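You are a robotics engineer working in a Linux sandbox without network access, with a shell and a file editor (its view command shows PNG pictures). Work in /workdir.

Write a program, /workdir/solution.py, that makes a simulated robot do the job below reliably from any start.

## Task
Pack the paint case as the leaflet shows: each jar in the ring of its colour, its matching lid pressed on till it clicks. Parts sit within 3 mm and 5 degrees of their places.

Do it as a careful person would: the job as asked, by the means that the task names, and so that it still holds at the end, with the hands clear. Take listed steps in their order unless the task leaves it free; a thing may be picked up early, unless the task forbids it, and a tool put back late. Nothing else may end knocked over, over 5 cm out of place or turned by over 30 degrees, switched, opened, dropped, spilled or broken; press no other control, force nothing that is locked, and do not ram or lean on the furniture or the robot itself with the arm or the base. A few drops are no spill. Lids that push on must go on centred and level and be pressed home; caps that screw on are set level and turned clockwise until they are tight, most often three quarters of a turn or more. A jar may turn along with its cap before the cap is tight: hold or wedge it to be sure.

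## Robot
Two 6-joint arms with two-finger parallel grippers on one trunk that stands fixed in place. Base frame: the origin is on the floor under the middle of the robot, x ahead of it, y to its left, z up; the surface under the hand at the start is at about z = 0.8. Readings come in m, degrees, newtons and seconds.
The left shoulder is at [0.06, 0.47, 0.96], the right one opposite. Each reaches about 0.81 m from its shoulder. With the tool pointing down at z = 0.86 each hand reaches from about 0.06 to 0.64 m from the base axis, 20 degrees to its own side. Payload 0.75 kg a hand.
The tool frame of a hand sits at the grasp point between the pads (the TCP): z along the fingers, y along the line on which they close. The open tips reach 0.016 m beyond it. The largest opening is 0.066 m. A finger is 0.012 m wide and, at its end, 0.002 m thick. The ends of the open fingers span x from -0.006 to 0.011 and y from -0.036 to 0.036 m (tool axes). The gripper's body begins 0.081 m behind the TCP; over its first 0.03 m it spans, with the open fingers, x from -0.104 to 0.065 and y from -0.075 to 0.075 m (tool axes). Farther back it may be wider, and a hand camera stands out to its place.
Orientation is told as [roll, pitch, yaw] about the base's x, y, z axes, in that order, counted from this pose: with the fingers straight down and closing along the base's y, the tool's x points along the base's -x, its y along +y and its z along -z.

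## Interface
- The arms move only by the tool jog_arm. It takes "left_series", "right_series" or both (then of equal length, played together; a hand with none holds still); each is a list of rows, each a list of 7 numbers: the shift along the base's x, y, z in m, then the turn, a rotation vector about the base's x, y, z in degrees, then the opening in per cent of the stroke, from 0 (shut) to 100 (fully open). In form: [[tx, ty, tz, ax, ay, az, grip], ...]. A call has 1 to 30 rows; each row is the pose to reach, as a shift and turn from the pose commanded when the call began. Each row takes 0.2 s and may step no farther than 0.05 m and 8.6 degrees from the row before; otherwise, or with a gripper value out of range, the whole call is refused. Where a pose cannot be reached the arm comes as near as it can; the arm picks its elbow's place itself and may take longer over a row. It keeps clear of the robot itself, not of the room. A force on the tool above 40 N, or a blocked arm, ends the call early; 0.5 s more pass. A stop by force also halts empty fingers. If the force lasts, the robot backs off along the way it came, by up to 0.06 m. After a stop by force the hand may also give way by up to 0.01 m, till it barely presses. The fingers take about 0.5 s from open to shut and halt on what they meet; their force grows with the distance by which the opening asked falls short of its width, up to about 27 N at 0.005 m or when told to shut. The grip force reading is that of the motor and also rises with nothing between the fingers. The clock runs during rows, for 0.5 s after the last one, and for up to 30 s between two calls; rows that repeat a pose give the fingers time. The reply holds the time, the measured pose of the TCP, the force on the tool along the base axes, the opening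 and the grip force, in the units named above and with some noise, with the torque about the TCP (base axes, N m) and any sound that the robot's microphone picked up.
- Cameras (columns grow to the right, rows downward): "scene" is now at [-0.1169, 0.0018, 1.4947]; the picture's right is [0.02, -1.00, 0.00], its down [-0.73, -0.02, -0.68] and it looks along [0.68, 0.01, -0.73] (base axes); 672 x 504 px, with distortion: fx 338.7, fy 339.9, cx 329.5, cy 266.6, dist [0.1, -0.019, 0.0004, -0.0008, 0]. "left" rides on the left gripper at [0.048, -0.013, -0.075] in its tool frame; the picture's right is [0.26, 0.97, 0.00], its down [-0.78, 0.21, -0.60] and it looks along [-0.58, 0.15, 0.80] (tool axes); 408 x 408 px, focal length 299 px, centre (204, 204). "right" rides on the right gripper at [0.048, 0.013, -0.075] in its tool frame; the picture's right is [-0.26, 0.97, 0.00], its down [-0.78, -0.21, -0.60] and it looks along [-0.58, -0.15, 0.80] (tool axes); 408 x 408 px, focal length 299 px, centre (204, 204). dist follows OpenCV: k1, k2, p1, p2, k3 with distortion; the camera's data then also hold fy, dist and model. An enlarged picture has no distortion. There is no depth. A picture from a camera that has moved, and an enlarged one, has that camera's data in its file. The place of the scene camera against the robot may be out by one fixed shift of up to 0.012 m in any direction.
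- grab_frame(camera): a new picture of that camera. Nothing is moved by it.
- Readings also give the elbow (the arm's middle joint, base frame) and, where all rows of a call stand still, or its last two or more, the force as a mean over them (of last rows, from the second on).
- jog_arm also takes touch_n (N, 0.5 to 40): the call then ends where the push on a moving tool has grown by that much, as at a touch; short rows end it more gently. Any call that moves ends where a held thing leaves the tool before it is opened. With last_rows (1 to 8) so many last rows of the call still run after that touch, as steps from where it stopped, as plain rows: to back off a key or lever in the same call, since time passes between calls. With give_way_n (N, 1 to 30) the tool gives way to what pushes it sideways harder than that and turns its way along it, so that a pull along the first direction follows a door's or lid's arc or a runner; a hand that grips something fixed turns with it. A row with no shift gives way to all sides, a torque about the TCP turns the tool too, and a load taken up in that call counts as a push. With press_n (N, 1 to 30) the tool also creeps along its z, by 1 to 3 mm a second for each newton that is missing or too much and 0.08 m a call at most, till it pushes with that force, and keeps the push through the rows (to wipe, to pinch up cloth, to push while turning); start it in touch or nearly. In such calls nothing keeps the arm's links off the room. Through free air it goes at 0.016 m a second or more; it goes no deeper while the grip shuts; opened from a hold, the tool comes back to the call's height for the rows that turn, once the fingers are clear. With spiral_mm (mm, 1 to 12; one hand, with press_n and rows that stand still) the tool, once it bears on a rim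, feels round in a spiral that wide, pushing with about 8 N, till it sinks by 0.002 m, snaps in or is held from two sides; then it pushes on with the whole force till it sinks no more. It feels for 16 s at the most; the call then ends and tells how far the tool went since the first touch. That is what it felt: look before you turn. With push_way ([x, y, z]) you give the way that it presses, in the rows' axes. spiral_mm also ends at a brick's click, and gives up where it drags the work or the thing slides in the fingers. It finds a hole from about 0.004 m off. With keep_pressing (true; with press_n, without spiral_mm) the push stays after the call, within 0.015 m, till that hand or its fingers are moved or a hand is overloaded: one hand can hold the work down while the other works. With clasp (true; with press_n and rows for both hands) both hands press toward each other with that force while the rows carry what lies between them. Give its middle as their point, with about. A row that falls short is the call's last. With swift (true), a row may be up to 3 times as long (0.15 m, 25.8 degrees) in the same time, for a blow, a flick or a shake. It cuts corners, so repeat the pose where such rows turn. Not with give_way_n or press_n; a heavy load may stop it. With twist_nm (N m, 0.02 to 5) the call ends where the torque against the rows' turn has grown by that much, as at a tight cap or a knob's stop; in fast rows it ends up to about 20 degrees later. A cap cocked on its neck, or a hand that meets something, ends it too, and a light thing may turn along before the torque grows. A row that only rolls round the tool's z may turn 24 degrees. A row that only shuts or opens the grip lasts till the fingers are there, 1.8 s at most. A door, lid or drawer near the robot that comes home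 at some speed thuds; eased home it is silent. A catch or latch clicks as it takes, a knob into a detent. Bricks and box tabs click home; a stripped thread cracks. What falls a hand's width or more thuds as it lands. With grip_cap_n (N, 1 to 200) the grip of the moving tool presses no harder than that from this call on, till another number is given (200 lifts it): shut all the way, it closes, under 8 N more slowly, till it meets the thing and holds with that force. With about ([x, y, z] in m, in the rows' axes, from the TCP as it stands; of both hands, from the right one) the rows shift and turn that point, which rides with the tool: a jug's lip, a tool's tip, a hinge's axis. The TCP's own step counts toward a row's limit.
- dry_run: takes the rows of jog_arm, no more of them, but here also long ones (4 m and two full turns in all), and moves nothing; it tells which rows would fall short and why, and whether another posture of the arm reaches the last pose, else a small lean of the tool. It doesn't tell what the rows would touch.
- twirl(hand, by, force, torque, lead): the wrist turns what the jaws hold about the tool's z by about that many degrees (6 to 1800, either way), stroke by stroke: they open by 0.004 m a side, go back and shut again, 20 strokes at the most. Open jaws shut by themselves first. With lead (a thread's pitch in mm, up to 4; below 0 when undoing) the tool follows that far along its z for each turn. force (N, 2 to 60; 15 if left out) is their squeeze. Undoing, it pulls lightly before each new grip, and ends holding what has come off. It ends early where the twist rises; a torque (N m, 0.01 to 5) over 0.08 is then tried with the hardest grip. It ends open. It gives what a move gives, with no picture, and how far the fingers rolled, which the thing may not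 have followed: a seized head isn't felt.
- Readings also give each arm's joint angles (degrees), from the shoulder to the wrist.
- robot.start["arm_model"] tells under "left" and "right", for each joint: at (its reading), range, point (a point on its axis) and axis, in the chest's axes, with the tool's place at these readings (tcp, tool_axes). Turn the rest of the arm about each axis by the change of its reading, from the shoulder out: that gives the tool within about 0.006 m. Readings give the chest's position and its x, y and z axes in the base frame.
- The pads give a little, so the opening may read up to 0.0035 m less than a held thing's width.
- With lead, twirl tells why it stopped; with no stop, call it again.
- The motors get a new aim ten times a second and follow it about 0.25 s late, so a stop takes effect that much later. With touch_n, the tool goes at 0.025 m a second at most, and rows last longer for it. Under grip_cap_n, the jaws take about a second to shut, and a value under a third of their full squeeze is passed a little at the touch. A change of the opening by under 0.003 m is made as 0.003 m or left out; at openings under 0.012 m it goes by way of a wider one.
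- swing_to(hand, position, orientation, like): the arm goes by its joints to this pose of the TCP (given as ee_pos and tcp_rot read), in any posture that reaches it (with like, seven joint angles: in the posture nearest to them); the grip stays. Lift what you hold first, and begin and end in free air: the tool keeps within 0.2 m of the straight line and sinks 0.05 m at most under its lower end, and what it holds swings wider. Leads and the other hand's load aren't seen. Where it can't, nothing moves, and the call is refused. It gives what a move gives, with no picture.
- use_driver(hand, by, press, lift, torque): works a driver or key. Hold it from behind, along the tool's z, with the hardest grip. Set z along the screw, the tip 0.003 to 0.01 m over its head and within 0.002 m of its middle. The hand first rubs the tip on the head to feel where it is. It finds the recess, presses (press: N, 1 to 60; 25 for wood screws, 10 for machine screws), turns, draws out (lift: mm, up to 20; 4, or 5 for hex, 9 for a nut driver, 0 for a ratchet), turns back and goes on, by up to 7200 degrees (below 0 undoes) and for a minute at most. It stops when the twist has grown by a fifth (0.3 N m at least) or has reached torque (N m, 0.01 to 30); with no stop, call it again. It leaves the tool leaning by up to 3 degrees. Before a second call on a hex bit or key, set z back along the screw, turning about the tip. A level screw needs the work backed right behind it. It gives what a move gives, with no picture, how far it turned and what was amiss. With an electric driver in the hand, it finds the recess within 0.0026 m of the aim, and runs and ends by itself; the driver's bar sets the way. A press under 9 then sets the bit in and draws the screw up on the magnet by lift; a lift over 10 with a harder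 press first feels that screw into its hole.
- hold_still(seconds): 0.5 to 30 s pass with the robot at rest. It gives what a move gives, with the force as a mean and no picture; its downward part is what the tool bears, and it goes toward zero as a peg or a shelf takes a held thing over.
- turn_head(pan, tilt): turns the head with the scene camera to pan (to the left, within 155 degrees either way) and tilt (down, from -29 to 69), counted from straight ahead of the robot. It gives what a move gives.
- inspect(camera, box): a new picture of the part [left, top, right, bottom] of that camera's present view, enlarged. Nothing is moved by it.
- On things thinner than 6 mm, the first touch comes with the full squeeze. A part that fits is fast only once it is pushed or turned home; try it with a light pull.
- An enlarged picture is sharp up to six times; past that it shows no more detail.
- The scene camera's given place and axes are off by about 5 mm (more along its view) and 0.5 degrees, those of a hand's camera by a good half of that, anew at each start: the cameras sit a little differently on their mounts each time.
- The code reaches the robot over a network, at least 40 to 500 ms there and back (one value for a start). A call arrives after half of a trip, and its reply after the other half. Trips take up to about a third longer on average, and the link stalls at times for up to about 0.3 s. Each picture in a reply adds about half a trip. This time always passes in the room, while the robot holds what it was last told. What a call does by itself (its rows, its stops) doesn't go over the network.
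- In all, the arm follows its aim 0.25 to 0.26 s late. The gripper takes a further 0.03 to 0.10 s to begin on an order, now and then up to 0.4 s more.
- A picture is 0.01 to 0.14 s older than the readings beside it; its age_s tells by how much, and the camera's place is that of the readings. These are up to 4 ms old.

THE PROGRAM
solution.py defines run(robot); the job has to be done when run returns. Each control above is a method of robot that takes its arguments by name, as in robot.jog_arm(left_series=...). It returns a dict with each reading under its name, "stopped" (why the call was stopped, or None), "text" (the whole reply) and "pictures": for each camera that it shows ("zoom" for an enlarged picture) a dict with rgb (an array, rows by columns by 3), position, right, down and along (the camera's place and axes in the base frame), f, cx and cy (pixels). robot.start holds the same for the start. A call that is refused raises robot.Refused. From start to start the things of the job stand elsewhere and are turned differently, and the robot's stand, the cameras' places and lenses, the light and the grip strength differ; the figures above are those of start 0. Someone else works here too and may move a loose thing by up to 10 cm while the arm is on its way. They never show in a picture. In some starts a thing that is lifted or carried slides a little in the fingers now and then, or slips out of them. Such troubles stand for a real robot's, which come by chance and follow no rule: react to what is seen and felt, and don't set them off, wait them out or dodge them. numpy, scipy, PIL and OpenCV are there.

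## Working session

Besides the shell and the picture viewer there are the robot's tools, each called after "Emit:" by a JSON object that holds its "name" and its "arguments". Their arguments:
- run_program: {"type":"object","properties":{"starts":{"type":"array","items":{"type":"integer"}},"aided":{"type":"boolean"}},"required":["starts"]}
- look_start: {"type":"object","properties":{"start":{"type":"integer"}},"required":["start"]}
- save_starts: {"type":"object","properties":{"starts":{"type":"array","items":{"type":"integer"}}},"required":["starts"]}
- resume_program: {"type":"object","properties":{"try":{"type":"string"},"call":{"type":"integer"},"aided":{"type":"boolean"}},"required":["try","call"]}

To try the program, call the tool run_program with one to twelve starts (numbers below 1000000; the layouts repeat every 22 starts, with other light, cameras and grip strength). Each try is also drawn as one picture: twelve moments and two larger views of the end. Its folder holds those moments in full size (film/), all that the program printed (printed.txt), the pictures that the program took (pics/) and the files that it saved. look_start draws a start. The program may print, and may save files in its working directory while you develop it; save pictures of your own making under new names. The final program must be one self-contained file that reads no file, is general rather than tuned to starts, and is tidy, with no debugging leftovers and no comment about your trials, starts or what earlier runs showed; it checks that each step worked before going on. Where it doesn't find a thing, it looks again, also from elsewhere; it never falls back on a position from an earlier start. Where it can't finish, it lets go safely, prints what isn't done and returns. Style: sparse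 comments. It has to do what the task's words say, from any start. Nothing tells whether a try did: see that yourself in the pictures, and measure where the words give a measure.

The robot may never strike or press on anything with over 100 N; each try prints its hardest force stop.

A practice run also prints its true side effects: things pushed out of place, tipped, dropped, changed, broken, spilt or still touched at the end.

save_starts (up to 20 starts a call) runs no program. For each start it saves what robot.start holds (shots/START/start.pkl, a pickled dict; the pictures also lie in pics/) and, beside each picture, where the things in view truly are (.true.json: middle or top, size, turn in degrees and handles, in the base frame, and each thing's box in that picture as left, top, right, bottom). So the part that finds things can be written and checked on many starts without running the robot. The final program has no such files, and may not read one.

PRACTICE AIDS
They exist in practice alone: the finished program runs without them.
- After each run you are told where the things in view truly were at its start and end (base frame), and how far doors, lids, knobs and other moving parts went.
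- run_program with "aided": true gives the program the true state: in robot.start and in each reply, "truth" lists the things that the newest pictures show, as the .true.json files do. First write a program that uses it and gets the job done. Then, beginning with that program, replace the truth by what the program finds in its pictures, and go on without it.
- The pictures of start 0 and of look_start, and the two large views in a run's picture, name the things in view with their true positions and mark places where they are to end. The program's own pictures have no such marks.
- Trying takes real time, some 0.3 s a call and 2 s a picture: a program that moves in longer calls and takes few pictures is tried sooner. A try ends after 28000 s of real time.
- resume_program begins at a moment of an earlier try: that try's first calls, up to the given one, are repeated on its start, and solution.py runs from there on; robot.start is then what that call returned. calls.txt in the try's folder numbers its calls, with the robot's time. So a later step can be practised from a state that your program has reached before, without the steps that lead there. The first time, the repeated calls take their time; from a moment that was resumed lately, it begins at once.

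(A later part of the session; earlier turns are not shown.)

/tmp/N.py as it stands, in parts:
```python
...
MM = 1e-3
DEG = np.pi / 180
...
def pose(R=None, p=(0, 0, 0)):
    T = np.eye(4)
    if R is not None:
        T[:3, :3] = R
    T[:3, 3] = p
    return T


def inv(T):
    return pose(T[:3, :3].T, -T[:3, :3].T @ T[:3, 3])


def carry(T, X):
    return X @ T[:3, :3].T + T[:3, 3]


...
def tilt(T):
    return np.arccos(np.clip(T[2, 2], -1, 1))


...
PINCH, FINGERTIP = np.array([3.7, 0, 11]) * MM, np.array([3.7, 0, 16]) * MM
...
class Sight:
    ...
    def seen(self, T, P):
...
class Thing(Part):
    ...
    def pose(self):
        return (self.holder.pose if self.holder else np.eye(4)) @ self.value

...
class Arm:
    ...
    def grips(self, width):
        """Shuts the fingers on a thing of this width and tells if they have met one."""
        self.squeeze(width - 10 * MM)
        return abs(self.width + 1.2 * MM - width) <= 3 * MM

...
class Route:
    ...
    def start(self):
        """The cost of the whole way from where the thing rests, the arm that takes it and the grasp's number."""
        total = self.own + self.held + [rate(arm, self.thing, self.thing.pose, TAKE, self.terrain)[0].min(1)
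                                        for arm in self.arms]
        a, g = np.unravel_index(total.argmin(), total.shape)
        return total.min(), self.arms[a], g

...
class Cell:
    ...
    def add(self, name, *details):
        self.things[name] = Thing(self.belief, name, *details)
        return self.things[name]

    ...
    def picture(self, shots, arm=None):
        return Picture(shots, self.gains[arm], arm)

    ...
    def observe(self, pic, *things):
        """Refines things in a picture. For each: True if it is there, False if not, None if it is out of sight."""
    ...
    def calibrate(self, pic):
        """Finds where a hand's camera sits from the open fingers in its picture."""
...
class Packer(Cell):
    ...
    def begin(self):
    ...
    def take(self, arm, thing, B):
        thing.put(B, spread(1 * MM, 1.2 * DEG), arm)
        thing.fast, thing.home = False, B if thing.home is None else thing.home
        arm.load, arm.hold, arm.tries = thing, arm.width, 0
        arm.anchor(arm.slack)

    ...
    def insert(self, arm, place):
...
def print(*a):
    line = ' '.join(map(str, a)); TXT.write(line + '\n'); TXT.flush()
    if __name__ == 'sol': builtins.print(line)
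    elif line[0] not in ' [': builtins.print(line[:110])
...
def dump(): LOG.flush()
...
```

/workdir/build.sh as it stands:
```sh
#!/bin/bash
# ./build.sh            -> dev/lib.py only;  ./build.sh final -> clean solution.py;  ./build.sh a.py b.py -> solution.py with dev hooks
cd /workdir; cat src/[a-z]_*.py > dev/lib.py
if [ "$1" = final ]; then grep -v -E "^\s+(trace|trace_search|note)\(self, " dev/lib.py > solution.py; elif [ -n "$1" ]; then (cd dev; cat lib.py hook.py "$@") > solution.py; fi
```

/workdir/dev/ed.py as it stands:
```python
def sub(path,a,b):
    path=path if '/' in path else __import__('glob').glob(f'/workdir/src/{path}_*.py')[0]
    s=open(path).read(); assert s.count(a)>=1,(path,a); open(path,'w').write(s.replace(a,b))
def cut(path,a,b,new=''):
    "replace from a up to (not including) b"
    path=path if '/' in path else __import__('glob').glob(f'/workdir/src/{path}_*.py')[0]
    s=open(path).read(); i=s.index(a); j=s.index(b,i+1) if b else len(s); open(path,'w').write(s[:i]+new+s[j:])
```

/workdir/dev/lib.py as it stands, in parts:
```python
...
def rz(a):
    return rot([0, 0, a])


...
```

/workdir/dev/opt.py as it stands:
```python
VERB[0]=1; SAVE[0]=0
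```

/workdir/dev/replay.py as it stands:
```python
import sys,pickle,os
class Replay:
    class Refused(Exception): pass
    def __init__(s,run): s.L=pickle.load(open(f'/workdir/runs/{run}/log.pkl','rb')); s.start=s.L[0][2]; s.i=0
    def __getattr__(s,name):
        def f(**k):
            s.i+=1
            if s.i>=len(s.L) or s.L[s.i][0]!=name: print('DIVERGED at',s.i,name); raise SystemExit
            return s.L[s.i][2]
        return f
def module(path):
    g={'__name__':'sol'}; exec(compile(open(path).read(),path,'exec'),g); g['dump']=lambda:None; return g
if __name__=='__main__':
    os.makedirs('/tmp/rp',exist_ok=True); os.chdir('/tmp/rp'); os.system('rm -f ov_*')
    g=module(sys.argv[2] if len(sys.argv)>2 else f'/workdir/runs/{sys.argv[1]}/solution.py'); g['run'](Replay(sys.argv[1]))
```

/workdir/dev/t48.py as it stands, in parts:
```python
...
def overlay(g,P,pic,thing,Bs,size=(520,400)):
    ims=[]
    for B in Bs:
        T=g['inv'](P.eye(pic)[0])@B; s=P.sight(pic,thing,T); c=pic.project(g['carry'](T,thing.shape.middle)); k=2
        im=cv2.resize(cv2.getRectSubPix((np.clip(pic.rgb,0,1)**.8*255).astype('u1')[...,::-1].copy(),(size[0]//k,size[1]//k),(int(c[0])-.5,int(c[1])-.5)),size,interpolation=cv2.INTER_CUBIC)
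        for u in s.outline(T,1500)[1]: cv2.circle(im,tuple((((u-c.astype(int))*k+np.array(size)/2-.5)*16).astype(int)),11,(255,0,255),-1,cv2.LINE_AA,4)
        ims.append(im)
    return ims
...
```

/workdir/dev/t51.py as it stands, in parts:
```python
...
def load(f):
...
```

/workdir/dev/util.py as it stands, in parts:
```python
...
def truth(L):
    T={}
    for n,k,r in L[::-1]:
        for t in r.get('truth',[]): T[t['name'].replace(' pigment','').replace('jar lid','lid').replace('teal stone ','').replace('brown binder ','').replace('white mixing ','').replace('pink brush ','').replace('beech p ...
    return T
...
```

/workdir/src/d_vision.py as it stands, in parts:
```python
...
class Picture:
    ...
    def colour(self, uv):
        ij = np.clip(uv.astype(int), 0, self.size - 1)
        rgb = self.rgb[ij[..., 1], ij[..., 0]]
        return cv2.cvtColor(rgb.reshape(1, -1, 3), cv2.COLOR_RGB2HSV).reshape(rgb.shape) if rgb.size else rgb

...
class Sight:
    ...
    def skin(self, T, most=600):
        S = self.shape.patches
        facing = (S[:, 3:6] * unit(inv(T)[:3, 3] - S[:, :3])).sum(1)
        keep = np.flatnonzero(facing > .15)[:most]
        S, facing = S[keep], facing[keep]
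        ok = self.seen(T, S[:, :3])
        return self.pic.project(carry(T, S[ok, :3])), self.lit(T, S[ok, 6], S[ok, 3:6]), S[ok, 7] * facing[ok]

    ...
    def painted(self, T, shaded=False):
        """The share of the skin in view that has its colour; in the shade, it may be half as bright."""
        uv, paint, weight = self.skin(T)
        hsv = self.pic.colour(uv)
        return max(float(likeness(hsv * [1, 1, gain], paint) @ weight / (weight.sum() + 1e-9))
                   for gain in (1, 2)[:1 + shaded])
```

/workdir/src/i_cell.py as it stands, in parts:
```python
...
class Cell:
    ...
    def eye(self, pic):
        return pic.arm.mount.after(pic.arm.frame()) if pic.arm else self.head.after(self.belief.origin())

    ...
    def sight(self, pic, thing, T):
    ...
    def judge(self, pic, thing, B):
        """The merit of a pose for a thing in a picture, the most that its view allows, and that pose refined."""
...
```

```bash
cd /workdir/dev; cat at.py; cat > t54.py <<'E'
"check_swing on the saved pictures of a pivoted soap"
import sys,os,json,glob,pickle,numpy as np,cv2
sys.path.insert(0,'/workdir/dev')
from replay import module
from t48 import overlay
os.chdir('/tmp/rp'); g=module('/tmp/N.py'); globals().update({k:g[k] for k in 'pose rz ry rx DEG MM tilt carry inv heading wrap PINCH spread'.split()})
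L=pickle.load(open('/workdir/runs/040_start2005/log.pkl','rb'))
class R: start=L[0][2]; Refused=KeyError; n=100; truth={}
ims=[]
for f in sorted(glob.glob('/workdir/runs/035_start2005/pics/*_right.png')):
    n=int(os.path.basename(f)[:3])
    if not int(sys.argv[1])<=n<=int(sys.argv[2]): continue
    P=g['Packer'](R); arm=P.arms[1]; m0=arm.mount.value.copy(); P.calibrate(P.picture([R.start['pictures']['right']],arm))
    shot=json.load(open(f[:-3]+'json')); shot['rgb']=cv2.imread(f)[...,::-1].copy()
    arm.q=g['solve'](1,g['camera_pose'](shot)@inv(m0))[0]; arm.width=.040
    soap=P.things['soap']; lean=np.arccos(-arm.pose[2,2])
    gr=min(soap.grips[:25],key=lambda k:tilt(arm.pose@inv(k.tool)))
    P.take(arm,soap,arm.pose@inv(gr.tool)); before=soap.value.copy()
    pic=P.picture([shot],arm); v=P.observe(pic,soap); E=inv(before)@soap.value
    print(n,v,'turned',g['gap'](before,soap.value)[1]/DEG,'tilt',tilt(soap.pose)/DEG,'pinch',carry(inv(soap.value),PINCH)*1e3)
    ims+=overlay(g,P,pic,soap,[soap.pose],(400,400))
while len(ims)%4: ims.append(ims[0]*0)
cv2.imwrite('/tmp/m.jpg',np.vstack([np.hstack(ims[i:i+4]) for i in range(0,len(ims),4)]))
E
cd ..; python3 - <<'E'
import sys; sys.path.insert(0,'/workdir/dev')
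from ed import sub
sub('i',"max(found[0][0] + .15, .55 * most)","max(found[0][0] + .15, .4 * most)")
E
./build.sh opt.py; cp solution.py /tmp/N.py; ls runs/035_start2005/pics | grep png | tr '\n' ' ' | cut -c1-1500; cd dev; python3 t54.py 200 330
```

```text
"""replay a run with its own program up to call N and give the packer:  g,P=at(run,N)"""
import sys,os,pickle
from replay import Replay,module
class Stop(BaseException): pass
def at(run,n,src=None,quiet=True,save=0):
    os.makedirs('/tmp/rp',exist_ok=True); os.chdir('/tmp/rp')
    g=module(src or f'/workdir/runs/{run}/solution.py'); g['SAVE'][0]=save
    if quiet: g['print']=lambda *a:None
    R=Replay(run); box={}
    class Cut(Replay):
        def __init__(s): s.__dict__.update(R.__dict__)
        def __getattr__(s,name):
            f=Replay.__getattr__(s,name)
            def h(**k):
                if s.i>=n: raise Stop
                return f(**k)
            return h
    init=g['Packer'].__init__
    def new(s,robot): box['P']=s; init(s,robot)
    g['Packer'].__init__=new
    try: g['run'](Cut())
    except Stop: pass
    return g,box['P']
000_left.png 000_right.png 000_scene.png 005_scene.png 006_zoom.png 007_zoom.png 008_zoom.png 009_zoom.png 010_zoom.png 011_zoom.png 012_zoom.png 013_zoom.png 016_left.png 018_left.png 023_right.png 025_right.png 029_right.png 032_right.png 036_left.png 039_left.png 043_right.png 046_right.png 053_right.png 055_right.png 056_zoom.png 058_right.png 059_zoom.png 066_right.png 067_zoom.png 070_right.png 071_zoom.png 079_right.png 082_right.png 084_right.png 091_right.png 094_right.png 095_zoom.png 098_right.png 099_zoom.png 1000_left.png 1006_left.png 1008_left.png 1009_zoom.png 1011_left.png 1012_zoom.png 1019_left.png 1021_left.png 1022_zoom.png 1030_left.png 1031_zoom.png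 1033_zoom.png 1036_left.png 1039_right.png 1042_right.png 1044_right.png 1050_right.png 1052_right.png 1053_zoom.png 1055_right.png 1056_zoom.png 105_right.png 106_zoom.png 1080_right.png 1082_right.png 1085_right.png 1087_right.png 1089_right.png 108_right.png 1091_right.png 1093_right.png 1095_right.png 1097_right.png 109_zoom.png 1100_left.png 1102_left.png 1104_left.png 1106_left.png 1108_left.png 1110_left.png 1112_zoom.png 1113_zoom.png 1114_zoom.png 1115_zoom.png 1116_zoom.png 1117_zoom.png 1118_zoom.png 1119_zoom.png 1122_right.png 1124_right.png 1126_right.png 1128_right.png 1130_right.png 1132_right.png 1134_right.png 1136_right.png 1139_left.png 1141_left.png 1143_left.png 1145_left.png 1147_left.png 1149_left.png 1151_zoom.png 1152_zoom.png 1153_zoom.png 1154_zoom.png 1155_zoom.png 1156_zoom.png 
  [100] swing soap 0.03/0.94 0.02/0.93 0.02/0.94 0.01/0.92 0.01/0.94 0.04/0.95 0.03/0.94 0.04/0.90 0.02/0.94 0.01/0.84 0.01/0.95 0.01/0.95
   [100] right soap share 0.17 paint 0.04 d [-0.23 -2.13  0.16] [-0.5  -0.27  0.54] mah 2.1 LOST [25.81 33.27 63.48  0.18  0.48  0.73  0.09  0.26  0.39]
206 [False] turned 0.0 tilt 4.503310417438284 pinch [ 0.  0. 48.]
  [100] swing soap 0.02/0.94 0.01/0.96 0.01/0.98 0.00/0.93 0.00/0.95 0.02/0.94 0.02/0.94 0.01/0.93 0.02/0.93 0.01/0.90 0.01/0.95 0.01/0.97
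   [100] right soap share 0.07 paint 0.02 d [-0.05  0.6   0.36] [-0.82 -0.04 -0.06] mah 1.0 LOST [ 26.2   37.43 186.65   0.1    0.42   0.68   0.12   0.33   0.86]
222 [False] turned 0.0 tilt 4.844373213929187 pinch [-0.  0. 48.]
  [100] swing soap 0.01/0.95 0.03/0.96 0.01/0.99 0.01/0.93 0.00/0.95 0.01/0.94 0.01/0.95 0.01/0.94 0.01/0.97 0.01/0.91 0.02/0.88 0.02/0.92
   [100] right soap share 0.12 paint 0.00 d [-0.85 -1.77  0.14] [ 1.48  0.53 -0.37] mah 2.3 LOST [ 36.7   47.94 182.92   0.09   0.23   0.34   0.25   0.39   0.58]
224 [False] turned 0.0 tilt 5.029223712705331 pinch [-0. -0. 48.]
  [100] swing soap 0.00/0.95 0.01/0.97 0.01/0.99 0.00/0.96 0.01/0.96 0.00/0.89 0.00/0.95 0.01/0.94 0.01/0.94 0.01/0.94 0.01/0.89 0.01/0.89
   [100] right soap share 0.15 paint 0.00 d [-0.34 -0.98  0.58] [ 1.43 -0.47 -0.58] mah 1.8 LOST [ 35.2   41.47 171.67   0.1    0.29   0.39   0.21   0.27   0.52]
227 [False] turned 0.0 tilt 3.9228930612996633 pinch [ 0. -0. 48.]
  [100] swing soap 0.01/0.94 0.01/0.97 0.01/0.95 0.01/0.93 0.01/0.96 0.02/0.89 0.01/0.94 0.01/0.95 0.00/0.93 0.02/0.92 0.01/0.88 0.02/0.89
   [100] right soap share 0.14 paint 0.00 d [0.39 0.55 0.29] [-0.09  1.03  0.04] mah 1.1 LOST [ 34.33  40.59 169.1    0.1    0.33   0.4    0.22   0.26   0.34]
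233 [False] turned 0.0 tilt 3.7826658974672616 pinch [-0. -0. 48.]
  [100] swing soap 0.07/0.94 0.04/0.96 0.06/0.96 0.05/0.97 0.07/0.94 0.06/0.94 0.07/0.94 0.10/0.94 0.06/0.96 0.05/0.91 0.07/0.92 0.05/0.91
   [100] right soap share 0.19 paint 0.03 d [-0.4   0.62 -0.4 ] [ 0.39 -1.42 -0.32] mah 1.5 LOST [ 69.83 133.24 191.21   0.07   0.09   0.13   0.17   0.25   0.42]
235 [False] turned 0.0 tilt 3.8280395103133187 pinch [ 0.  0. 48.]
  [100] swing soap 0.04/0.95 0.04/1.00 0.06/0.96 0.06/0.95 0.07/0.91 0.06/0.95 0.04/0.95 0.06/0.95 0.05/0.96 0.04/0.92 0.06/0.91 0.05/0.93
   [100] right soap share 0.27 paint 0.04 d [-1.68  0.25 -0.17] [-0.25  0.9  -1.91] mah 2.4 LOST [ 74.69 138.26 188.46   0.06   0.08   0.11   0.15   0.22   0.41]
239 [False] turned 0.0 tilt 3.4135733285391474 pinch [-0. -0. 48.]
  [100] swing soap 0.07/0.94 0.06/0.92 0.05/0.90 0.06/0.97 0.07/0.96 0.09/0.96 0.07/0.94 0.12/0.95 0.09/0.94 0.07/0.91 0.09/0.94 0.06/0.87
   [100] right soap share 0.17 paint 0.12 d [-0.61  0.29  0.46] [-0.22 -0.83 -0.5 ] mah 1.1 LOST [ 27.89  35.68 128.32   0.09   0.26   0.43   0.17   0.29   0.38]
258 [False] turned 0.0 tilt 3.239396654941449 pinch [ 0.  0. 48.]
  [100] swing soap 0.13/0.96 0.07/1.00 0.04/0.99 0.06/0.93 0.02/0.96 0.06/0.95 0.13/0.96 0.14/0.92 0.15/0.95 0.05/0.94 0.05/0.93 0.07/0.88
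   [100] right soap share 0.13 paint 0.24 d [-2.23 -0.41 -0.07] [ 0.39  0.33 -0.41] mah 2.2 LOST [26.94 45.95 49.05  0.11  0.25  0.29  0.38  0.63  0.7 ]
261 [False] turned 0.0 tilt 5.044611118267095 pinch [ 0.  0. 48.]
  [100] swing soap 0.14/0.96 0.10/0.96 0.08/0.99 0.07/0.97 0.10/0.94 0.07/0.96 0.14/0.96 0.06/0.91 0.19/0.95 0.30/0.95 0.13/0.94 0.19/0.90
   [100] right soap share 0.11 paint 0.44 d [-0.65  0.16 -0.11] [-0.04  0.31 -0.68] mah 0.9 LOST [22.75 30.78 44.22  0.12  0.26  0.3   0.45  0.5   0.65]
263 [False] turned 0.0 tilt 3.8677774854744817 pinch [ 0. -0. 48.]
  [100] swing soap 0.12/0.98 0.05/0.96 0.19/0.97 0.19/0.99 0.05/0.93 0.06/0.95 0.12/0.98 0.13/0.96 0.49/0.94 0.48/0.94 0.46/0.93 0.30/0.95
270 [True] turned 58.008870598351955 tilt 54.52970600186453 pinch [ 2.63 -0.6  52.05]
272 [True] turned 1.3392785440858013 tilt 5.251254505140368 pinch [ 1.75 -0.38 48.78]
  [100] swing soap 0.46/0.93 0.19/0.96 0.19/0.97 0.40/0.95 0.34/0.95 0.45/0.95 0.46/0.93 0.45/0.93 0.36/0.89 0.25/0.88 0.20/0.88 0.17/0.94
275 [True] turned 1.3503957474836674 tilt 5.2631884649738065 pinch [ 1.74 -0.59 48.73]
  [100] swing soap 0.37/0.94 0.17/0.94 0.15/0.95 0.13/0.96 0.13/0.95 0.30/0.94 0.37/0.94 0.73/0.86 0.55/0.89 0.28/0.89 0.23/0.86 0.21/0.92
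295 [True] turned 26.29001689088959 tilt 28.770935809337804 pinch [ 0.81  0.26 53.48]
299 [True] turned 16.76947860008276 tilt 19.432676229125768 pinch [ 1.22  0.31 53.62]
  [100] swing soap 0.21/0.89 0.49/0.95 0.44/0.89 0.44/0.95 0.47/0.95 0.19/0.94 0.21/0.89 0.18/0.95 0.20/0.86 0.16/0.87 0.19/0.90 0.10/0.99
321 [True] turned 100.98045634943095 tilt 102.0949894722231 pinch [ 1.07 -0.36 47.53]
```

View /tmp/m.jpg

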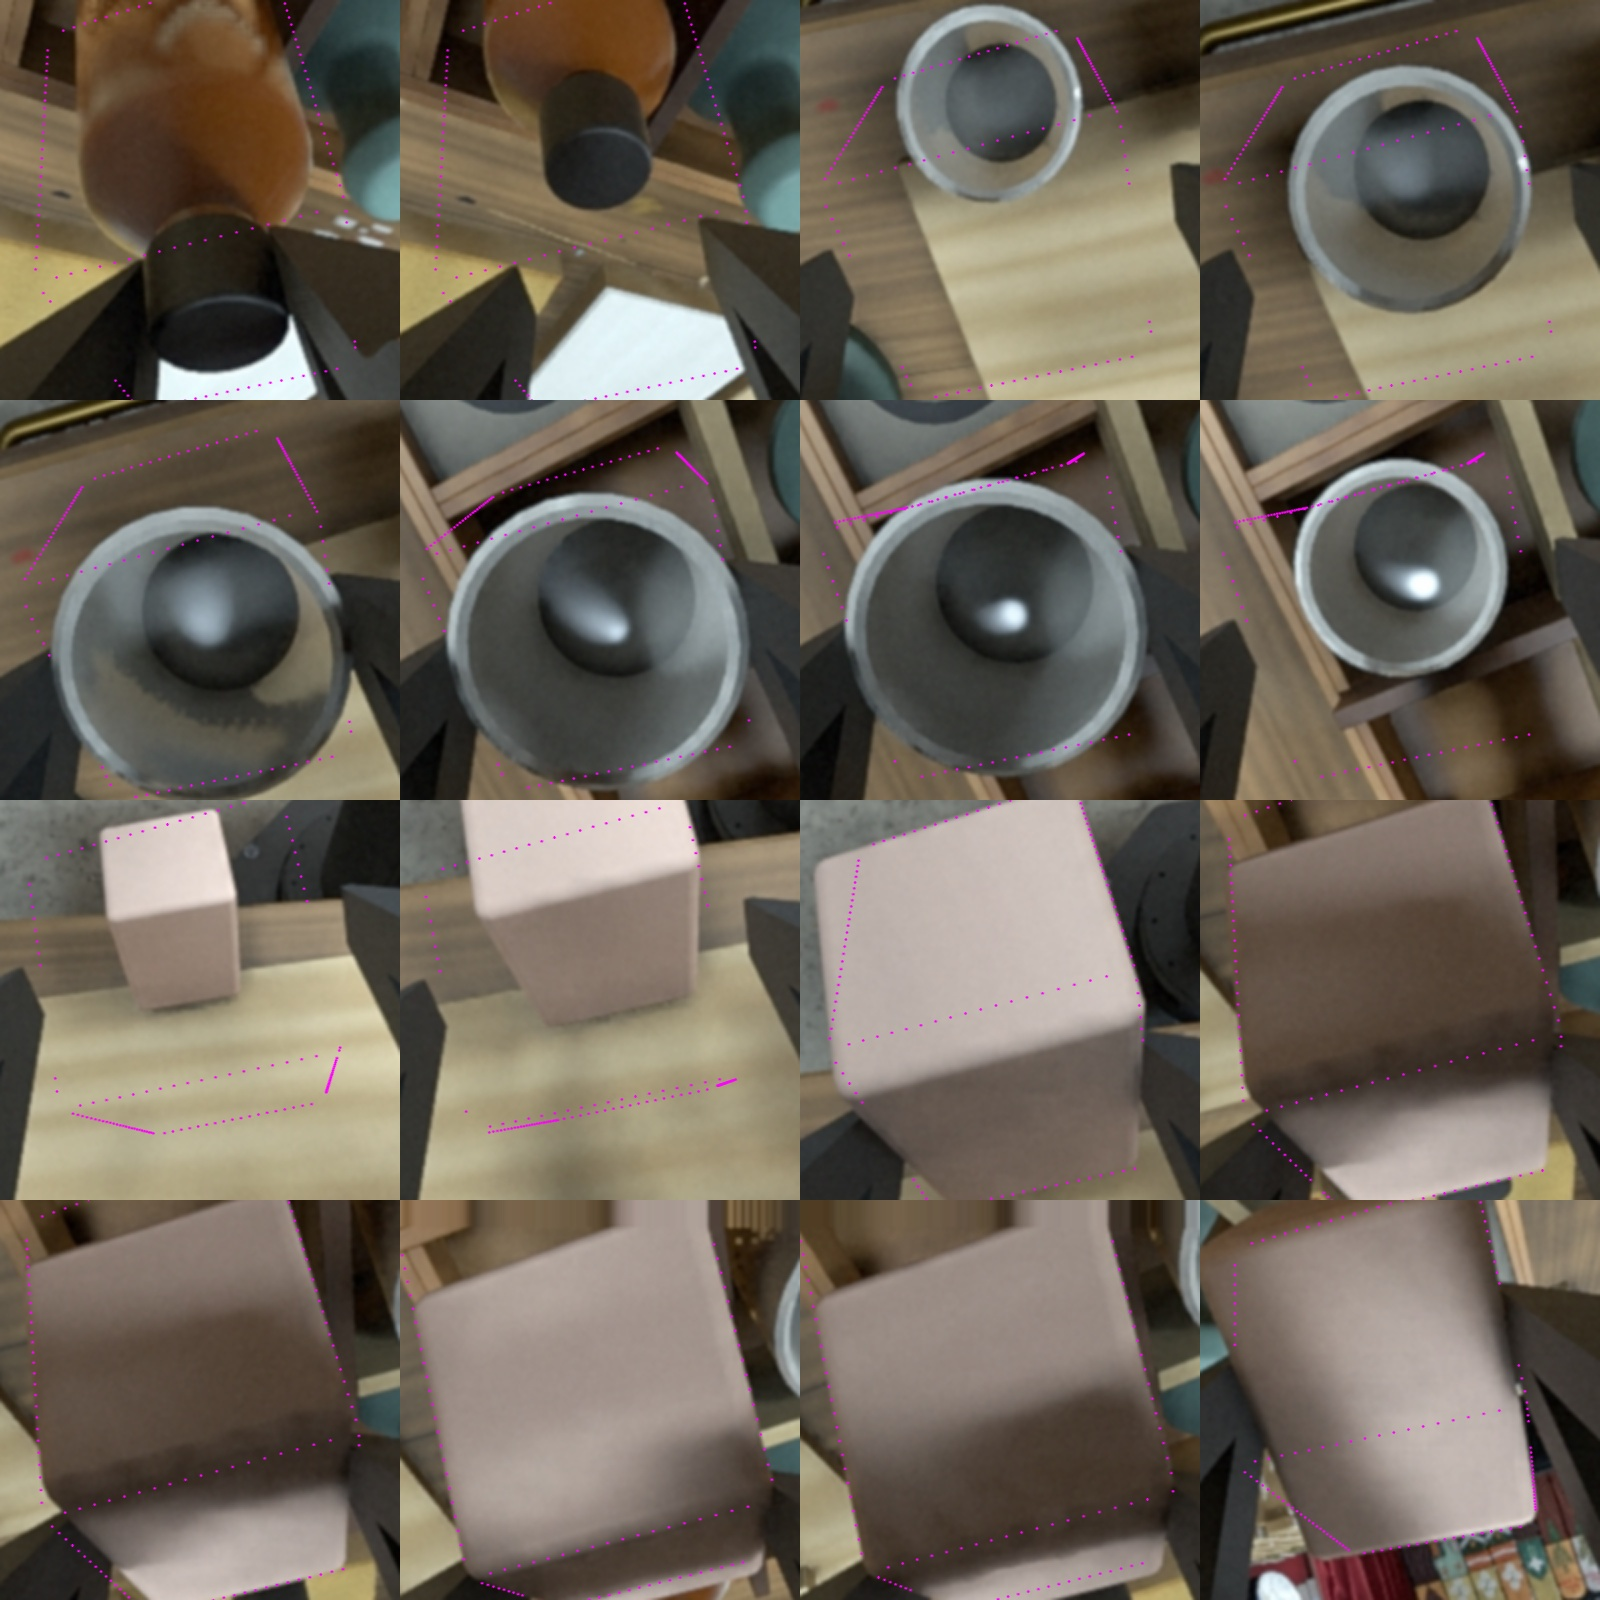

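```bash
cd /workdir; python3 - <<'E'
import json
for n in (261,263,270,272,275,295):
    d=json.load(open(f'runs/035_start2005/pics/{n}_right.json')); print(n,d['position'],d['along'],d['right'])
import pickle
L=pickle.load(open('runs/040_start2005/log.pkl','rb')); last=None
for i,(n,k,r) in enumerate(L):
    for t in r.get('truth',[]):
        if 'soap' in t['name'] and (t['centre'],t['tilt'])!=last and i<235: last=t['centre'],t['tilt']; print(i,t)
E
grep -n "search" runs/040_start2005/log.txt | head -5 | cut -c1-200; cat dev/mp.py | head -20; python3 dev/mp.py 035_start2005 29 32 261 263 270 271 272 273 275 276
```

```text
261 [0.4376, -0.2486, 1.0376] [-0.1375, -0.1153, -0.9838] [-0.03, 0.9932, -0.1122]
263 [0.3928, -0.2584, 0.9665] [0.0236, -0.1477, -0.9888] [0.004, 0.9891, -0.1477]
270 [0.3785, -0.2544, 0.9789] [0.0196, -0.1631, -0.9864] [0.0058, 0.9866, -0.1631]
272 [0.3642, -0.0608, 0.9669] [0.919, -0.0606, -0.3895] [0.0936, 0.9934, 0.0664]
275 [0.3624, -0.0598, 0.9612] [0.9118, -0.0616, -0.4059] [0.0993, 0.9924, 0.0725]
295 [0.3705, -0.0633, 0.9802] [0.8415, -0.0485, -0.5381] [0.1287, 0.9852, 0.1126]
0 {'name': 'pink brush soap', 'centre': [0.35, -0.271, 0.834], 'size': [0.042, 0.042, 0.058], 'yaw': -83.0, 'tilt': 17, 'foot_top_z': [0.8, 0.868]}
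232 {'name': 'pink brush soap', 'centre': [0.349, -0.271, 0.88], 'size': [0.042, 0.042, 0.058], 'yaw': -83.0, 'tilt': 17, 'foot_top_z': [0.846, 0.914]}
234 {'name': 'pink brush soap', 'centre': [0.449, -0.071, 0.886], 'size': [0.042, 0.042, 0.058], 'yaw': 2.0, 'tilt': 2, 'foot_top_z': [0.856, 0.915]}
1:  search s soap [(0.33, 0, (337, -269)), (0.3, 20, (336, -254)), (0.27, 1, (348, -269))]
2:  search s soap [(0.33, 1, (337, -269)), (0.33, 0, (337, -269)), (0.31, 20, (337, -254))]
3:  search r soap [(0.52, 1, (338, -271)), (0.52, 0, (336, -271)), (0.52, 0, (336, -271))]
4:  search r cup [(0.56, 17, (355, -359)), (0.56, 17, (355, -360)), (0.56, 17, (355, -360))]
5:  search l yellow jar [(0.9, 89, (581, 359)), (0.9, 89, (580, 359)), (0.9, 88, (581, 359))]
"""montage of a run's own pictures:  mp.py RUN lo-hi"""
import sys,glob,cv2,numpy as np,os
run=sys.argv[1]; ims=[]
files=sorted(glob.glob(f'/workdir/runs/{run}/pics/*.png'),key=lambda f:int(os.path.basename(f).split('_')[0]))
for a in sys.argv[2:]:
    lo,hi=(map(int,a.split('-')) if '-' in a else (int(a),int(a)))
    for f in files:
        if lo<=int(os.path.basename(f).split('_')[0])<=hi:
            im=cv2.imread(f); im=cv2.resize(im,(int(408*im.shape[1]/im.shape[0]),408)); im=im[:, (im.shape[1]-408)//2:][:,:408].copy()
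            cv2.putText(im,os.path.basename(f)[:-4],(4,16),0,.55,(0,255,255),1); ims.append(im)
ims=ims[:12]; w=min(len(ims),4 if len(ims)>6 else 3)
while len(ims)%w: ims.append(ims[0]*0)
cv2.imwrite('/tmp/m.jpg',np.vstack([np.hstack(ims[i:i+w]) for i in range(0,len(ims),w)]),[1,90])
```

View /tmp/m.jpg

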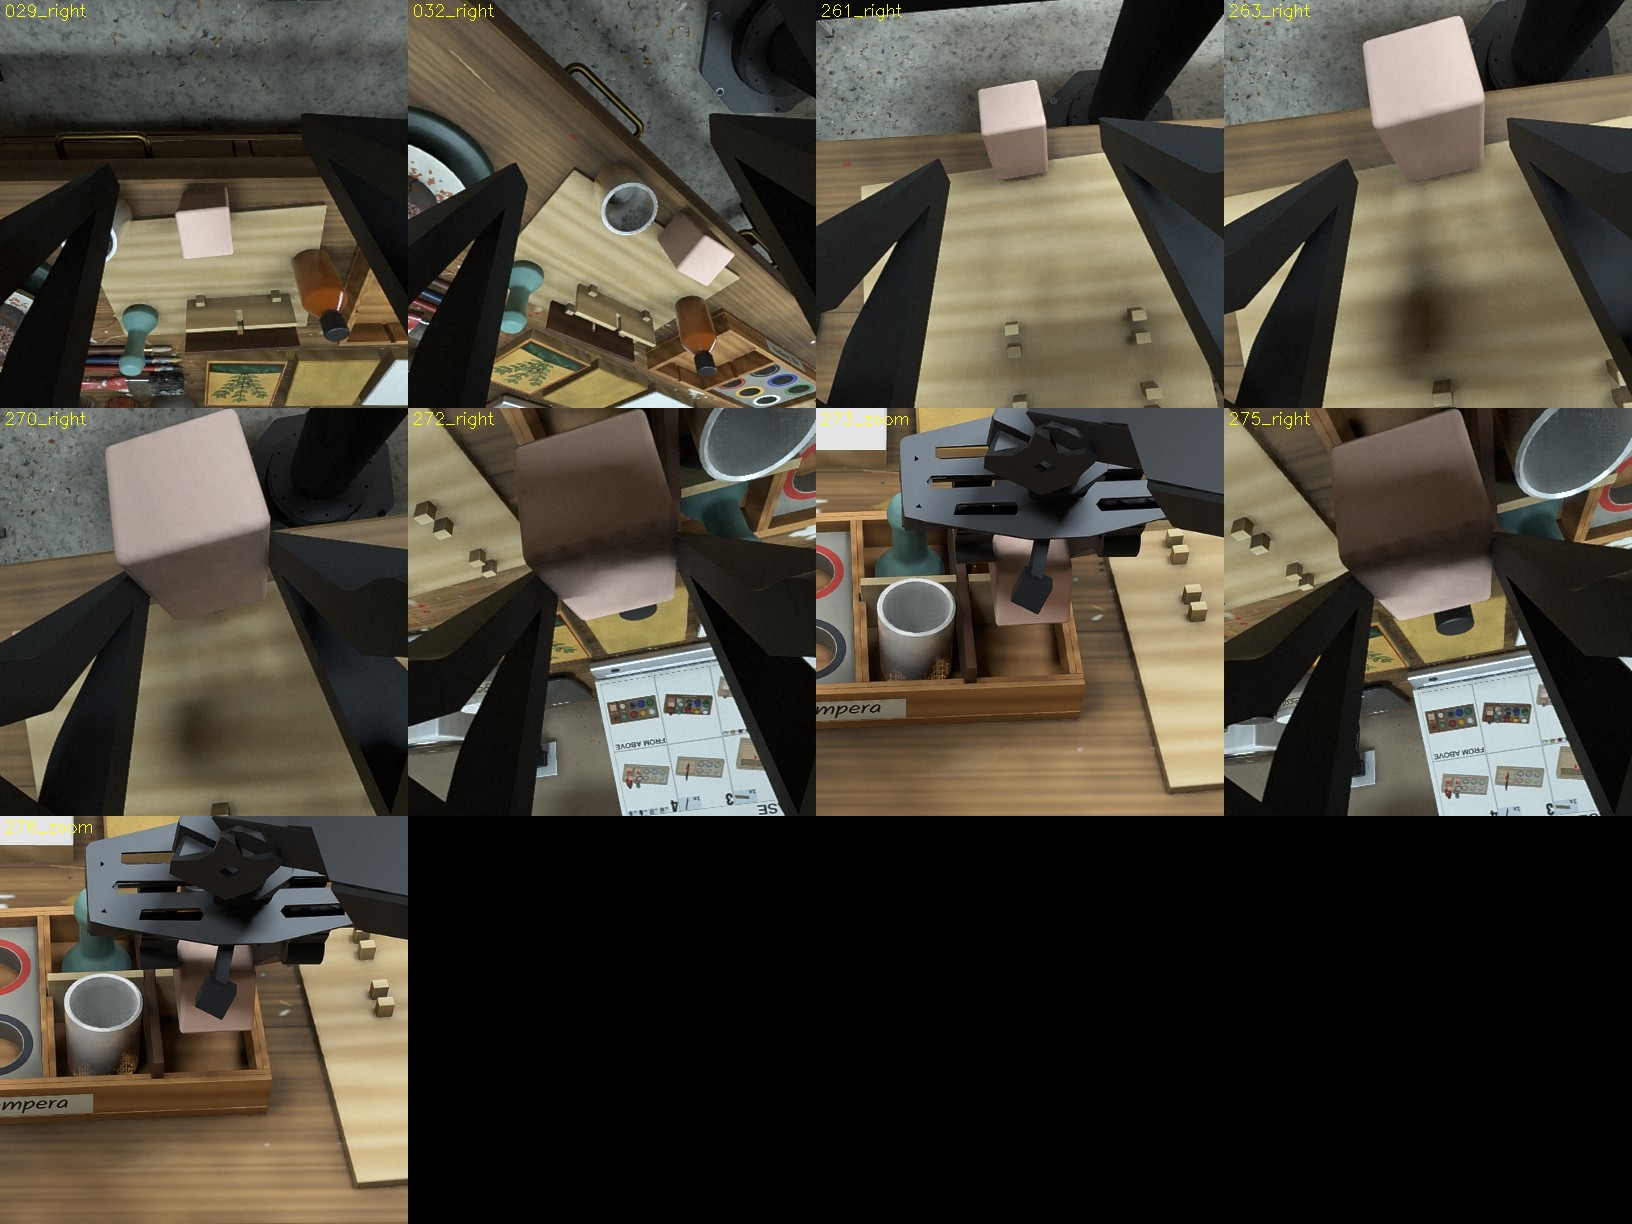

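```bash
cd /workdir; grep -h "soap" runs/040_*/log.txt runs/03[2-4]_*/log.txt | grep -E "search|fetch" | cut -c1-120 | head -70; python3 - <<'E'
import pickle,glob
for f in sorted(glob.glob('/workdir/runs/040_*/log.pkl')):
    L=pickle.load(open(f,'rb'))
    for n,k,r in L[:30]:
        t=[t for t in r.get('truth',[]) if 'soap' in t['name']]
        if t: print(f[-17:-8],t[0]['centre'],t[0]['yaw'],t[0]['tilt']); break
E
cat dev/t48.py | head -60
```

```text
  search s soap [(0.33, 0, (337, -269)), (0.3, 20, (336, -254)), (0.27, 1, (348, -269))]
  search s soap [(0.33, 1, (337, -269)), (0.33, 0, (337, -269)), (0.31, 20, (337, -254))]
  search r soap [(0.52, 1, (338, -271)), (0.52, 0, (336, -271)), (0.52, 0, (336, -271))]
[223] fetch soap right cost 0.1 lean 8 pinch [ 0.  0. 48.] tilt 0 stops 1 t=661 clock=346
[216] fetch soap right cost 0.0 lean 0 pinch [ 0.  0. 48.] tilt 2 stops 1 t=653 clock=336
[173] fetch soap right cost 0.0 lean 0 pinch [ 0.  0. 48.] tilt 3 stops 1 t=565 clock=289
  search r soap [(0.8, 14, (355, -277)), (0.8, 14, (355, -277)), (0.8, 14, (355, -277))]
[185] fetch soap right cost 0.1 lean 8 pinch [ 0.  0. 48.] tilt 13 stops 1 t=625 clock=316
[231] fetch soap right cost 0.0 lean 0 pinch [ 0.  0. 48.] tilt 0 stops 1 t=692 clock=382
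[189] fetch soap right cost 0.0 lean 0 pinch [ 0.  0. 48.] tilt 2 stops 1 t=581 clock=280
[340] fetch soap right cost 0.8 lean 16 pinch [ 0.  0. 48.] tilt 3 stops 1 t=917 clock=601
[169] fetch soap right cost 0.0 lean 0 pinch [ 0.  0. 48.] tilt 1 stops 1 t=559 clock=264
  search r soap [(0.83, 17, (274, -460)), (0.59, 17, (273, -460)), (0.59, 17, (273, -460))]
[173] fetch soap right cost 0.1 lean 0 pinch [ 0.  0. 48.] tilt 7 stops 1 t=570 clock=275
[175] fetch soap right cost 0.3 lean 16 pinch [ 0.  0. 48.] tilt 12 stops 1 t=575 clock=282
[205] fetch soap right cost 0.0 lean 0 pinch [ 0.  0. 48.] tilt 2 stops 1 t=641 clock=325
[237] fetch soap right cost 0.0 lean 0 pinch [ 0.  0. 48.] tilt 0 stops 1 t=689 clock=378
  search r soap [(0.86, 17, (286, -297)), (0.86, 16, (286, -299)), (0.86, 16, (285, -299))]
[180] fetch soap right cost 0.1 lean 8 pinch [ 0.  0. 48.] tilt 16 stops 1 t=558 clock=283
[181] fetch soap right cost 0.0 lean 0 pinch [ 0.  0. 48.] tilt 1 stops 1 t=623 clock=364
[182] fetch soap right cost 0.0 lean 0 pinch [ 0.  0. 48.] tilt 2 stops 1 t=455 clock=318
[188] fetch soap right cost 0.0 lean 0 pinch [ 0.  0. 48.] tilt 2 stops 1 t=442 clock=306
[185] fetch soap right cost 0.0 lean 0 pinch [ 0.  0. 48.] tilt 2 stops 1 t=450 clock=309
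[304] fetch soap right cost 0.0 lean 0 pinch [ 0.  0. 48.] tilt 2 stops 1 t=599 clock=452
[186] fetch soap right cost 0.0 lean 0 pinch [ 0.  0. 48.] tilt 2 stops 1 t=469 clock=329
  search s soap [(0.43, 1, (339, -266)), (0.37, 17, (335, -250)), (0.35, 18, (332, -248))]
  search r soap [(0.85, 18, (353, -266)), (0.84, 19, (352, -267)), (0.6, 15, (335, -257))]
[222] fetch soap right cost 0.3 lean 8 pinch [ 0.  0. 48.] tilt 18 stops 1 t=525 clock=374
[197] fetch soap right cost 0.0 lean 0 pinch [ 0.  0. 48.] tilt 1 stops 1 t=444 clock=300
[174] fetch soap right cost 0.0 lean 0 pinch [ 0.  0. 48.] tilt 1 stops 1 t=396 clock=257
[206] fetch soap right cost 0.0 lean 0 pinch [ 0.  0. 48.] tilt 1 stops 1 t=542 clock=380
[166] fetch soap right cost 0.0 lean 0 pinch [ 0.  0. 48.] tilt 2 stops 1 t=452 clock=282
  search r soap [(0.72, 1, (469, -270)), (0.64, 25, (461, -269)), (0.64, 25, (461, -269))]
[394] fetch soap right cost 0.0 lean 0 pinch [ 0.  0. 48.] tilt 1 stops 1 t=909 clock=778
  search s soap [(0.43, 3, (404, -253)), (0.34, 4, (389, -245)), (0.29, 18, (402, -261))]
[299] fetch soap right cost 0.0 lean 0 pinch [ 0.  0. 48.] tilt 1 stops 1 t=723 clock=506
[208] fetch soap right cost 0.0 lean 0 pinch [ 0.  0. 48.] tilt 1 stops 1 t=506 clock=327
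[166] fetch soap right cost 0.0 lean 0 pinch [ 0.  0. 48.] tilt 2 stops 1 t=457 clock=288
  search r soap [(0.86, 14, (360, -279)), (0.86, 14, (360, -279)), (0.86, 14, (360, -279))]
[338] fetch soap right cost 0.1 lean 8 pinch [ 0.  0. 48.] tilt 14 stops 1 t=664 clock=495
  search s soap [(0.58, 12, (347, -268)), (0.54, 4, (349, -280)), (0.47, 1, (356, -283))]
  search r soap [(0.84, 14, (359, -280)), (0.84, 14, (359, -281)), (0.84, 14, (359, -281))]
[359] fetch soap right cost 0.1 lean 8 pinch [ 0.  0. 48.] tilt 14 stops 1 t=698 clock=526
[255] fetch soap right cost 0.0 lean 0 pinch [ 0.  0. 48.] tilt 1 stops 1 t=590 clock=442
[178] fetch soap right cost 0.0 lean 0 pinch [ 0.  0. 48.] tilt 1 stops 1 t=667 clock=314
[260] fetch soap right cost 0.0 lean 0 pinch [ 0.  0. 48.] tilt 1 stops 1 t=758 clock=443
  search s soap [(0.41, 3, (404, -253)), (0.38, 0, (392, -247)), (0.27, 17, (401, -261))]
  search s soap [(0.41, 4, (404, -253)), (0.41, 3, (403, -253)), (0.41, 2, (394, -248))]
  search r soap [(0.63, 2, (392, -252)), (0.63, 2, (392, -252)), (0.62, 2, (392, -252))]
[327] fetch soap right cost 0.0 lean 0 pinch [ 0.  0. 48.] tilt 0 stops 1 t=815 clock=457
[182] fetch soap right cost 0.0 lean 0 pinch [ 0.  0. 48.] tilt 1 stops 1 t=623 clock=288
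[182] fetch soap right cost 0.0 lean 0 pinch [ 0.  0. 48.] tilt 2 stops 1 t=652 clock=304
[235] fetch soap right cost 0.0 lean 0 pinch [ 0.  0. 48.] tilt 1 stops 1 t=713 clock=376
  search r soap [(0.87, 14, (360, -279)), (0.86, 14, (360, -279)), (0.86, 14, (360, -279))]
[195] fetch soap right cost 0.1 lean 8 pinch [ 0.  0. 48.] tilt 14 stops 1 t=679 clock=331
  search r soap [(0.81, 24, (268, -339)), (0.81, 24, (267, -339)), (0.77, 11, (258, -337))]
[247] fetch soap right cost 0.1 lean 8 pinch [ 0.  0. 48.] tilt 19 stops 1 t=746 clock=440
[250] fetch soap right cost 0.6 lean 16 pinch [ 0.  0. 48.] tilt 21 stops 1 t=753 clock=450
[276] fetch soap right cost 0.0 lean 0 pinch [ 0.  0. 48.] tilt 0 stops 1 t=795 clock=490
start2005 [0.35, -0.271, 0.834] -83.0 17
start2013 [0.388, -0.285, 0.837] -115.0 0
start2014 [0.312, -0.388, 0.837] 177.0 0
start2015 [0.351, -0.279, 0.834] 103.0 13
start2016 [0.295, -0.498, 0.837] 152.0 0
start2017 [0.452, -0.253, 0.837] 118.0 0
start2018 [0.268, -0.456, 0.837] -24.0 0
start2019 [0.343, -0.26, 0.837] 115.0 0
start2020 [0.27, -0.299, 0.834] 169.0 16
start2021 [0.415, -0.407, 0.837] 21.0 0
import pickle,cv2,numpy as np,sys,os
sys.path.insert(0,'/workdir/dev')
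from replay import module,Replay
class Stop(BaseException): pass
def first_search(run,src='/tmp/N.py',name='pale divider',skip=0):
    os.makedirs('/tmp/rp',exist_ok=True); os.chdir('/tmp/rp')
    g=module(src); pr=g['print']; g['print']=lambda *a:None
    R=g['Logged'](Replay(run)); P=g['Packer'](R); se=P.search; box=[]
    def search(pic,thing):
        if thing.home is not None and thing.name==name:
            box.append(pic)
            if len(box)>skip: raise Stop
        return se(pic,thing)
    P.search=search
    try: P.work()
    except Stop: pass
    del P.search; g['print']=pr
    return g,P,box[-1]
def overlay(g,P,pic,thing,Bs,size=(520,400)):
    ims=[]
    for B in Bs:
        T=g['inv'](P.eye(pic)[0])@B; s=P.sight(pic,thing,T); c=pic.project(g['carry'](T,thing.shape.middle)); k=2
        im=cv2.resize(cv2.getRectSubPix((np.clip(pic.rgb,0,1)**.8*255).astype('u1')[...,::-1].copy(),(size[0]//k,size[1]//k),(int(c[0])-.5,int(c[1])-.5)),size,interpolation=cv2.INTER_CUBIC)
        for u in s.outline(T,1500)[1]: cv2.circle(im,tuple((((u-c.astype(int))*k+np.array(size)/2-.5)*16).astype(int)),11,(255,0,255),-1,cv2.LINE_AA,4)
        ims.append(im)
    return ims
if __name__=='__main__':
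    run=sys.argv[1]; g,P,pic=first_search(run); globals().update({k:g[k] for k in 'pose rz rx DEG tilt carry'.split()})
    t=P.robot.truth['pale divider']; thing=P.things['pale divider']; print(t); res=[]
    for s in (1,-1):
        R=rz(t['yaw']*DEG)@rx(s*t['tilt']*DEG); B=pose(R,np.array(t['centre'])-R@thing.shape.middle)
        m,w,B2=P.judge(pic,thing,B); print(s,round(m,2),round(w,2),round(tilt(B2)/DEG),carry(B2,thing.shape.middle)); res.append((m,B2))
    cv2.imwrite(f'/tmp/o_{run}.jpg',overlay(g,P,pic,thing,[max(res,key=lambda r:r[0])[1]])[0])
```

```bash
cd /workdir/dev; cat > t55.py <<'E'
"keep the state at each search for / sighting of the soap in a replayed run"
import sys,os,pickle,numpy as np
sys.path.insert(0,'/workdir/dev')
from replay import module,Replay
class Stop(BaseException): pass
os.makedirs('/tmp/soap',exist_ok=True); os.chdir('/tmp/rp')
def snapshot(P, pic, thing, truth, f):
    who = lambda h: None if h is None else h.name
    pickle.dump(dict(P=P.belief.P, values=[p.value for p in P.belief.parts], arms=[(a.q, a.width) for a in P.arms],
        things={n: (t.known, who(t.holder), t.checked, t.last, t.home, t.fast) for n, t in P.things.items()}, gains={who(k): v for k, v in P.gains.items()},
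        map=P.map.shots, first=P.map.shots, pic=pic.shots if pic.arm else None, arm=who(pic.arm), name=thing.name, hints=thing.hints, refuted=thing.refuted, truth=truth, start=P.robot.start, overview=P.overview), open(f, 'wb'))
for run in sys.argv[1:]:
    g=module('/tmp/N.py'); g['print']=lambda *a:None
    rp=Replay(run); truth=[t for n,k,r in rp.L[:40] for t in r.get('truth',[]) if 'soap' in t['name']]
    if not truth: continue
    R=g['Logged'](rp); P=g['Packer'](R); se=P.search; seen=set()
    def search(pic,thing):
        if thing.name=='soap' and R.n not in seen:
            seen.add(R.n); snapshot(P,pic,thing,truth[0],f'/tmp/soap/{run[9:]}_{run[:3]}_{R.n:03d}.bin')
            if not run.startswith('040'): raise Stop
        return se(pic,thing)
    P.search=search
    try: P.begin()
    except (Stop,SystemExit): pass
    print(run,sorted(seen),flush=True)
E
(python3 t55.py 040_start2005 040_start2015 040_start2020 040_start2018 040_start2017 040_start2013 040_start2014 > /tmp/a.txt &  python3 t55.py $(cd ../runs; ls -d 032_* 033_* 034_*) > /tmp/b.txt; wait); cat /tmp/a.txt /tmp/b.txt | tr '\n' ' '
```

```text
040_start2005 [12, 24] 040_start2015 [12, 26] 040_start2020 [12, 24] 040_start2018 [12] 040_start2017 [12] 040_start2013 [12] 040_start2014 [12] 032_start1024 [12] 032_start337 [12] 032_start440 [12] 032_start441 [12] 032_start442 [12] 032_start443 [12] 032_start448 [12] 032_start449 [12] 033_start1024 [12] 033_start337 [12] 033_start550 [12] 033_start551 [12] 033_start555 [12] 033_start560 [12] 033_start563 [12] 033_start570 [12] 034_start324 [12] 034_start550 [12] 034_start551 [12] 034_start556 [12] 034_start557 [12] 034_start558 [12] 034_start563 [12] 034_start571 [12] 
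```

```bash
cd /workdir/dev; cat > t56.py <<'E'
import sys,os,pickle,numpy as np,time,cv2
sys.path.insert(0,'/workdir/dev')
from t51 import *
rot,unit,UP=g['rot'],g['unit'],g['UP']
def true_poses(thing,t):
    for a in (np.arange(12)*np.pi/6 if t['tilt']>3 else [0]):
        R=rot(np.array([np.cos(a),np.sin(a),0])*t['tilt']*DEG)@rz(t['yaw']*DEG)
        yield pose(R,np.array(t['centre'])-R@thing.shape.middle)
if __name__=='__main__':
  ims=[]
  for f in sys.argv[1:]:
    P,pic,thing,t=load(f)
    m,most,B=max((P.judge(pic,thing,B) for B in true_poses(thing,t)),key=lambda b:b[0]); T=inv(P.eye(pic)[0])@B; sight=P.sight(pic,thing,T)
    uv=sight.skin(T)[0]
    np.set_printoptions(precision=2)
    print(f[-16:],'h' if pic.arm else 's',f'tilt {t["tilt"]}/{tilt(B)/DEG:.0f} merit {m:.2f} most {most:.2f} paint {sight.painted(T):.2f}',(carry(B,thing.shape.middle)-t['centre'])*1e3,np.percentile(pic.colour(uv),[20,50,80],axis=0).T.ravel() if len(uv) else '')
    ims+=overlay(g,P,pic,thing,[B],(300,300))
  while len(ims)%6: ims.append(ims[0]*0)
  cv2.imwrite('/tmp/m.jpg',np.vstack([np.hstack(ims[i:i+6]) for i in range(0,len(ims),6)]))
E
python3 t56.py /tmp/soap/*_040_*.bin /tmp/soap/{440,441,448,449,551,555,556,560}_032*.bin /tmp/soap/{551,555,560}_033*.bin 2>&1 | tail -20
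```

```text
2013_040_012.bin s tilt 0/2 merit 0.86 most 1.00 paint 0.99 [-1.34  5.17 -2.62] [16.82 17.71 18.57  0.14  0.3   0.32  0.45  0.5   0.88]
2014_040_012.bin s tilt 0/1 merit 0.81 most 1.00 paint 0.97 [2.76 2.44 3.24] [18.44 19.38 20.87  0.18  0.32  0.35  0.4   0.47  0.72]
2015_040_012.bin s tilt 13/14 merit 0.75 most 1.00 paint 0.64 [-7.86  6.98  2.84] [17.75 20.86 23.69  0.1   0.29  0.42  0.25  0.43  0.71]
2015_040_026.bin h tilt 13/14 merit 0.91 most 1.00 paint 0.97 [-2.69  1.76  0.49] [18.33 19.83 21.98  0.17  0.29  0.32  0.43  0.52  0.95]
2017_040_012.bin s tilt 0/0 merit 0.61 most 1.00 paint 0.63 [ 3.57 -4.27  8.23] [19.   20.25 35.49  0.08  0.31  0.33  0.42  0.47  0.81]
2018_040_012.bin s tilt 0/1 merit 0.84 most 1.00 paint 0.98 [7.73 3.51 1.36] [17.24 19.86 22.33  0.19  0.31  0.39  0.42  0.46  0.74]
2020_040_012.bin s tilt 16/17 merit 0.80 most 1.00 paint 0.80 [5.52 0.06 4.68] [17.73 18.89 22.76  0.12  0.39  0.41  0.31  0.45  0.83]
2020_040_024.bin h tilt 16/16 merit 0.97 most 1.00 paint 1.00 [ 7.35  0.18 -1.46] [11.61 15.56 18.84  0.17  0.34  0.38  0.32  0.38  1.06]
/440_032_012.bin s tilt 0/2 merit 0.65 most 0.98 paint 0.65 [-4.1  -6.61 -0.44] [20.47 21.62 24.76  0.06  0.36  0.39  0.45  0.51  0.77]
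/441_032_012.bin s tilt 0/2 merit 0.48 most 0.90 paint 0.47 [ 3.75 -0.78  5.52] [21.24 22.71 34.84  0.01  0.3   0.33  0.45  0.51  0.76]
/448_032_012.bin s tilt 0/0 merit 0.79 most 1.00 paint 0.82 [ 0.7  -0.3   3.29] [17.32 20.3  21.99  0.11  0.36  0.38  0.4   0.46  0.83]
/449_032_012.bin s tilt 0/2 merit 0.91 most 1.00 paint 0.98 [-2.82 -2.47  1.29] [15.92 20.35 21.44  0.17  0.34  0.36  0.41  0.49  0.79]
Traceback (most recent call last):
  File "/workdir/dev/t56.py", line 12, in <module>
    P,pic,thing,t=load(f)
                  ~~~~^^^
  File "/workdir/dev/t51.py", line 8, in load
    S=pickle.load(open(f,'rb'))
                  ~~~~^^^^^^^^
FileNotFoundError: [Errno 2] No such file or directory: '/tmp/soap/551_032*.bin'
```

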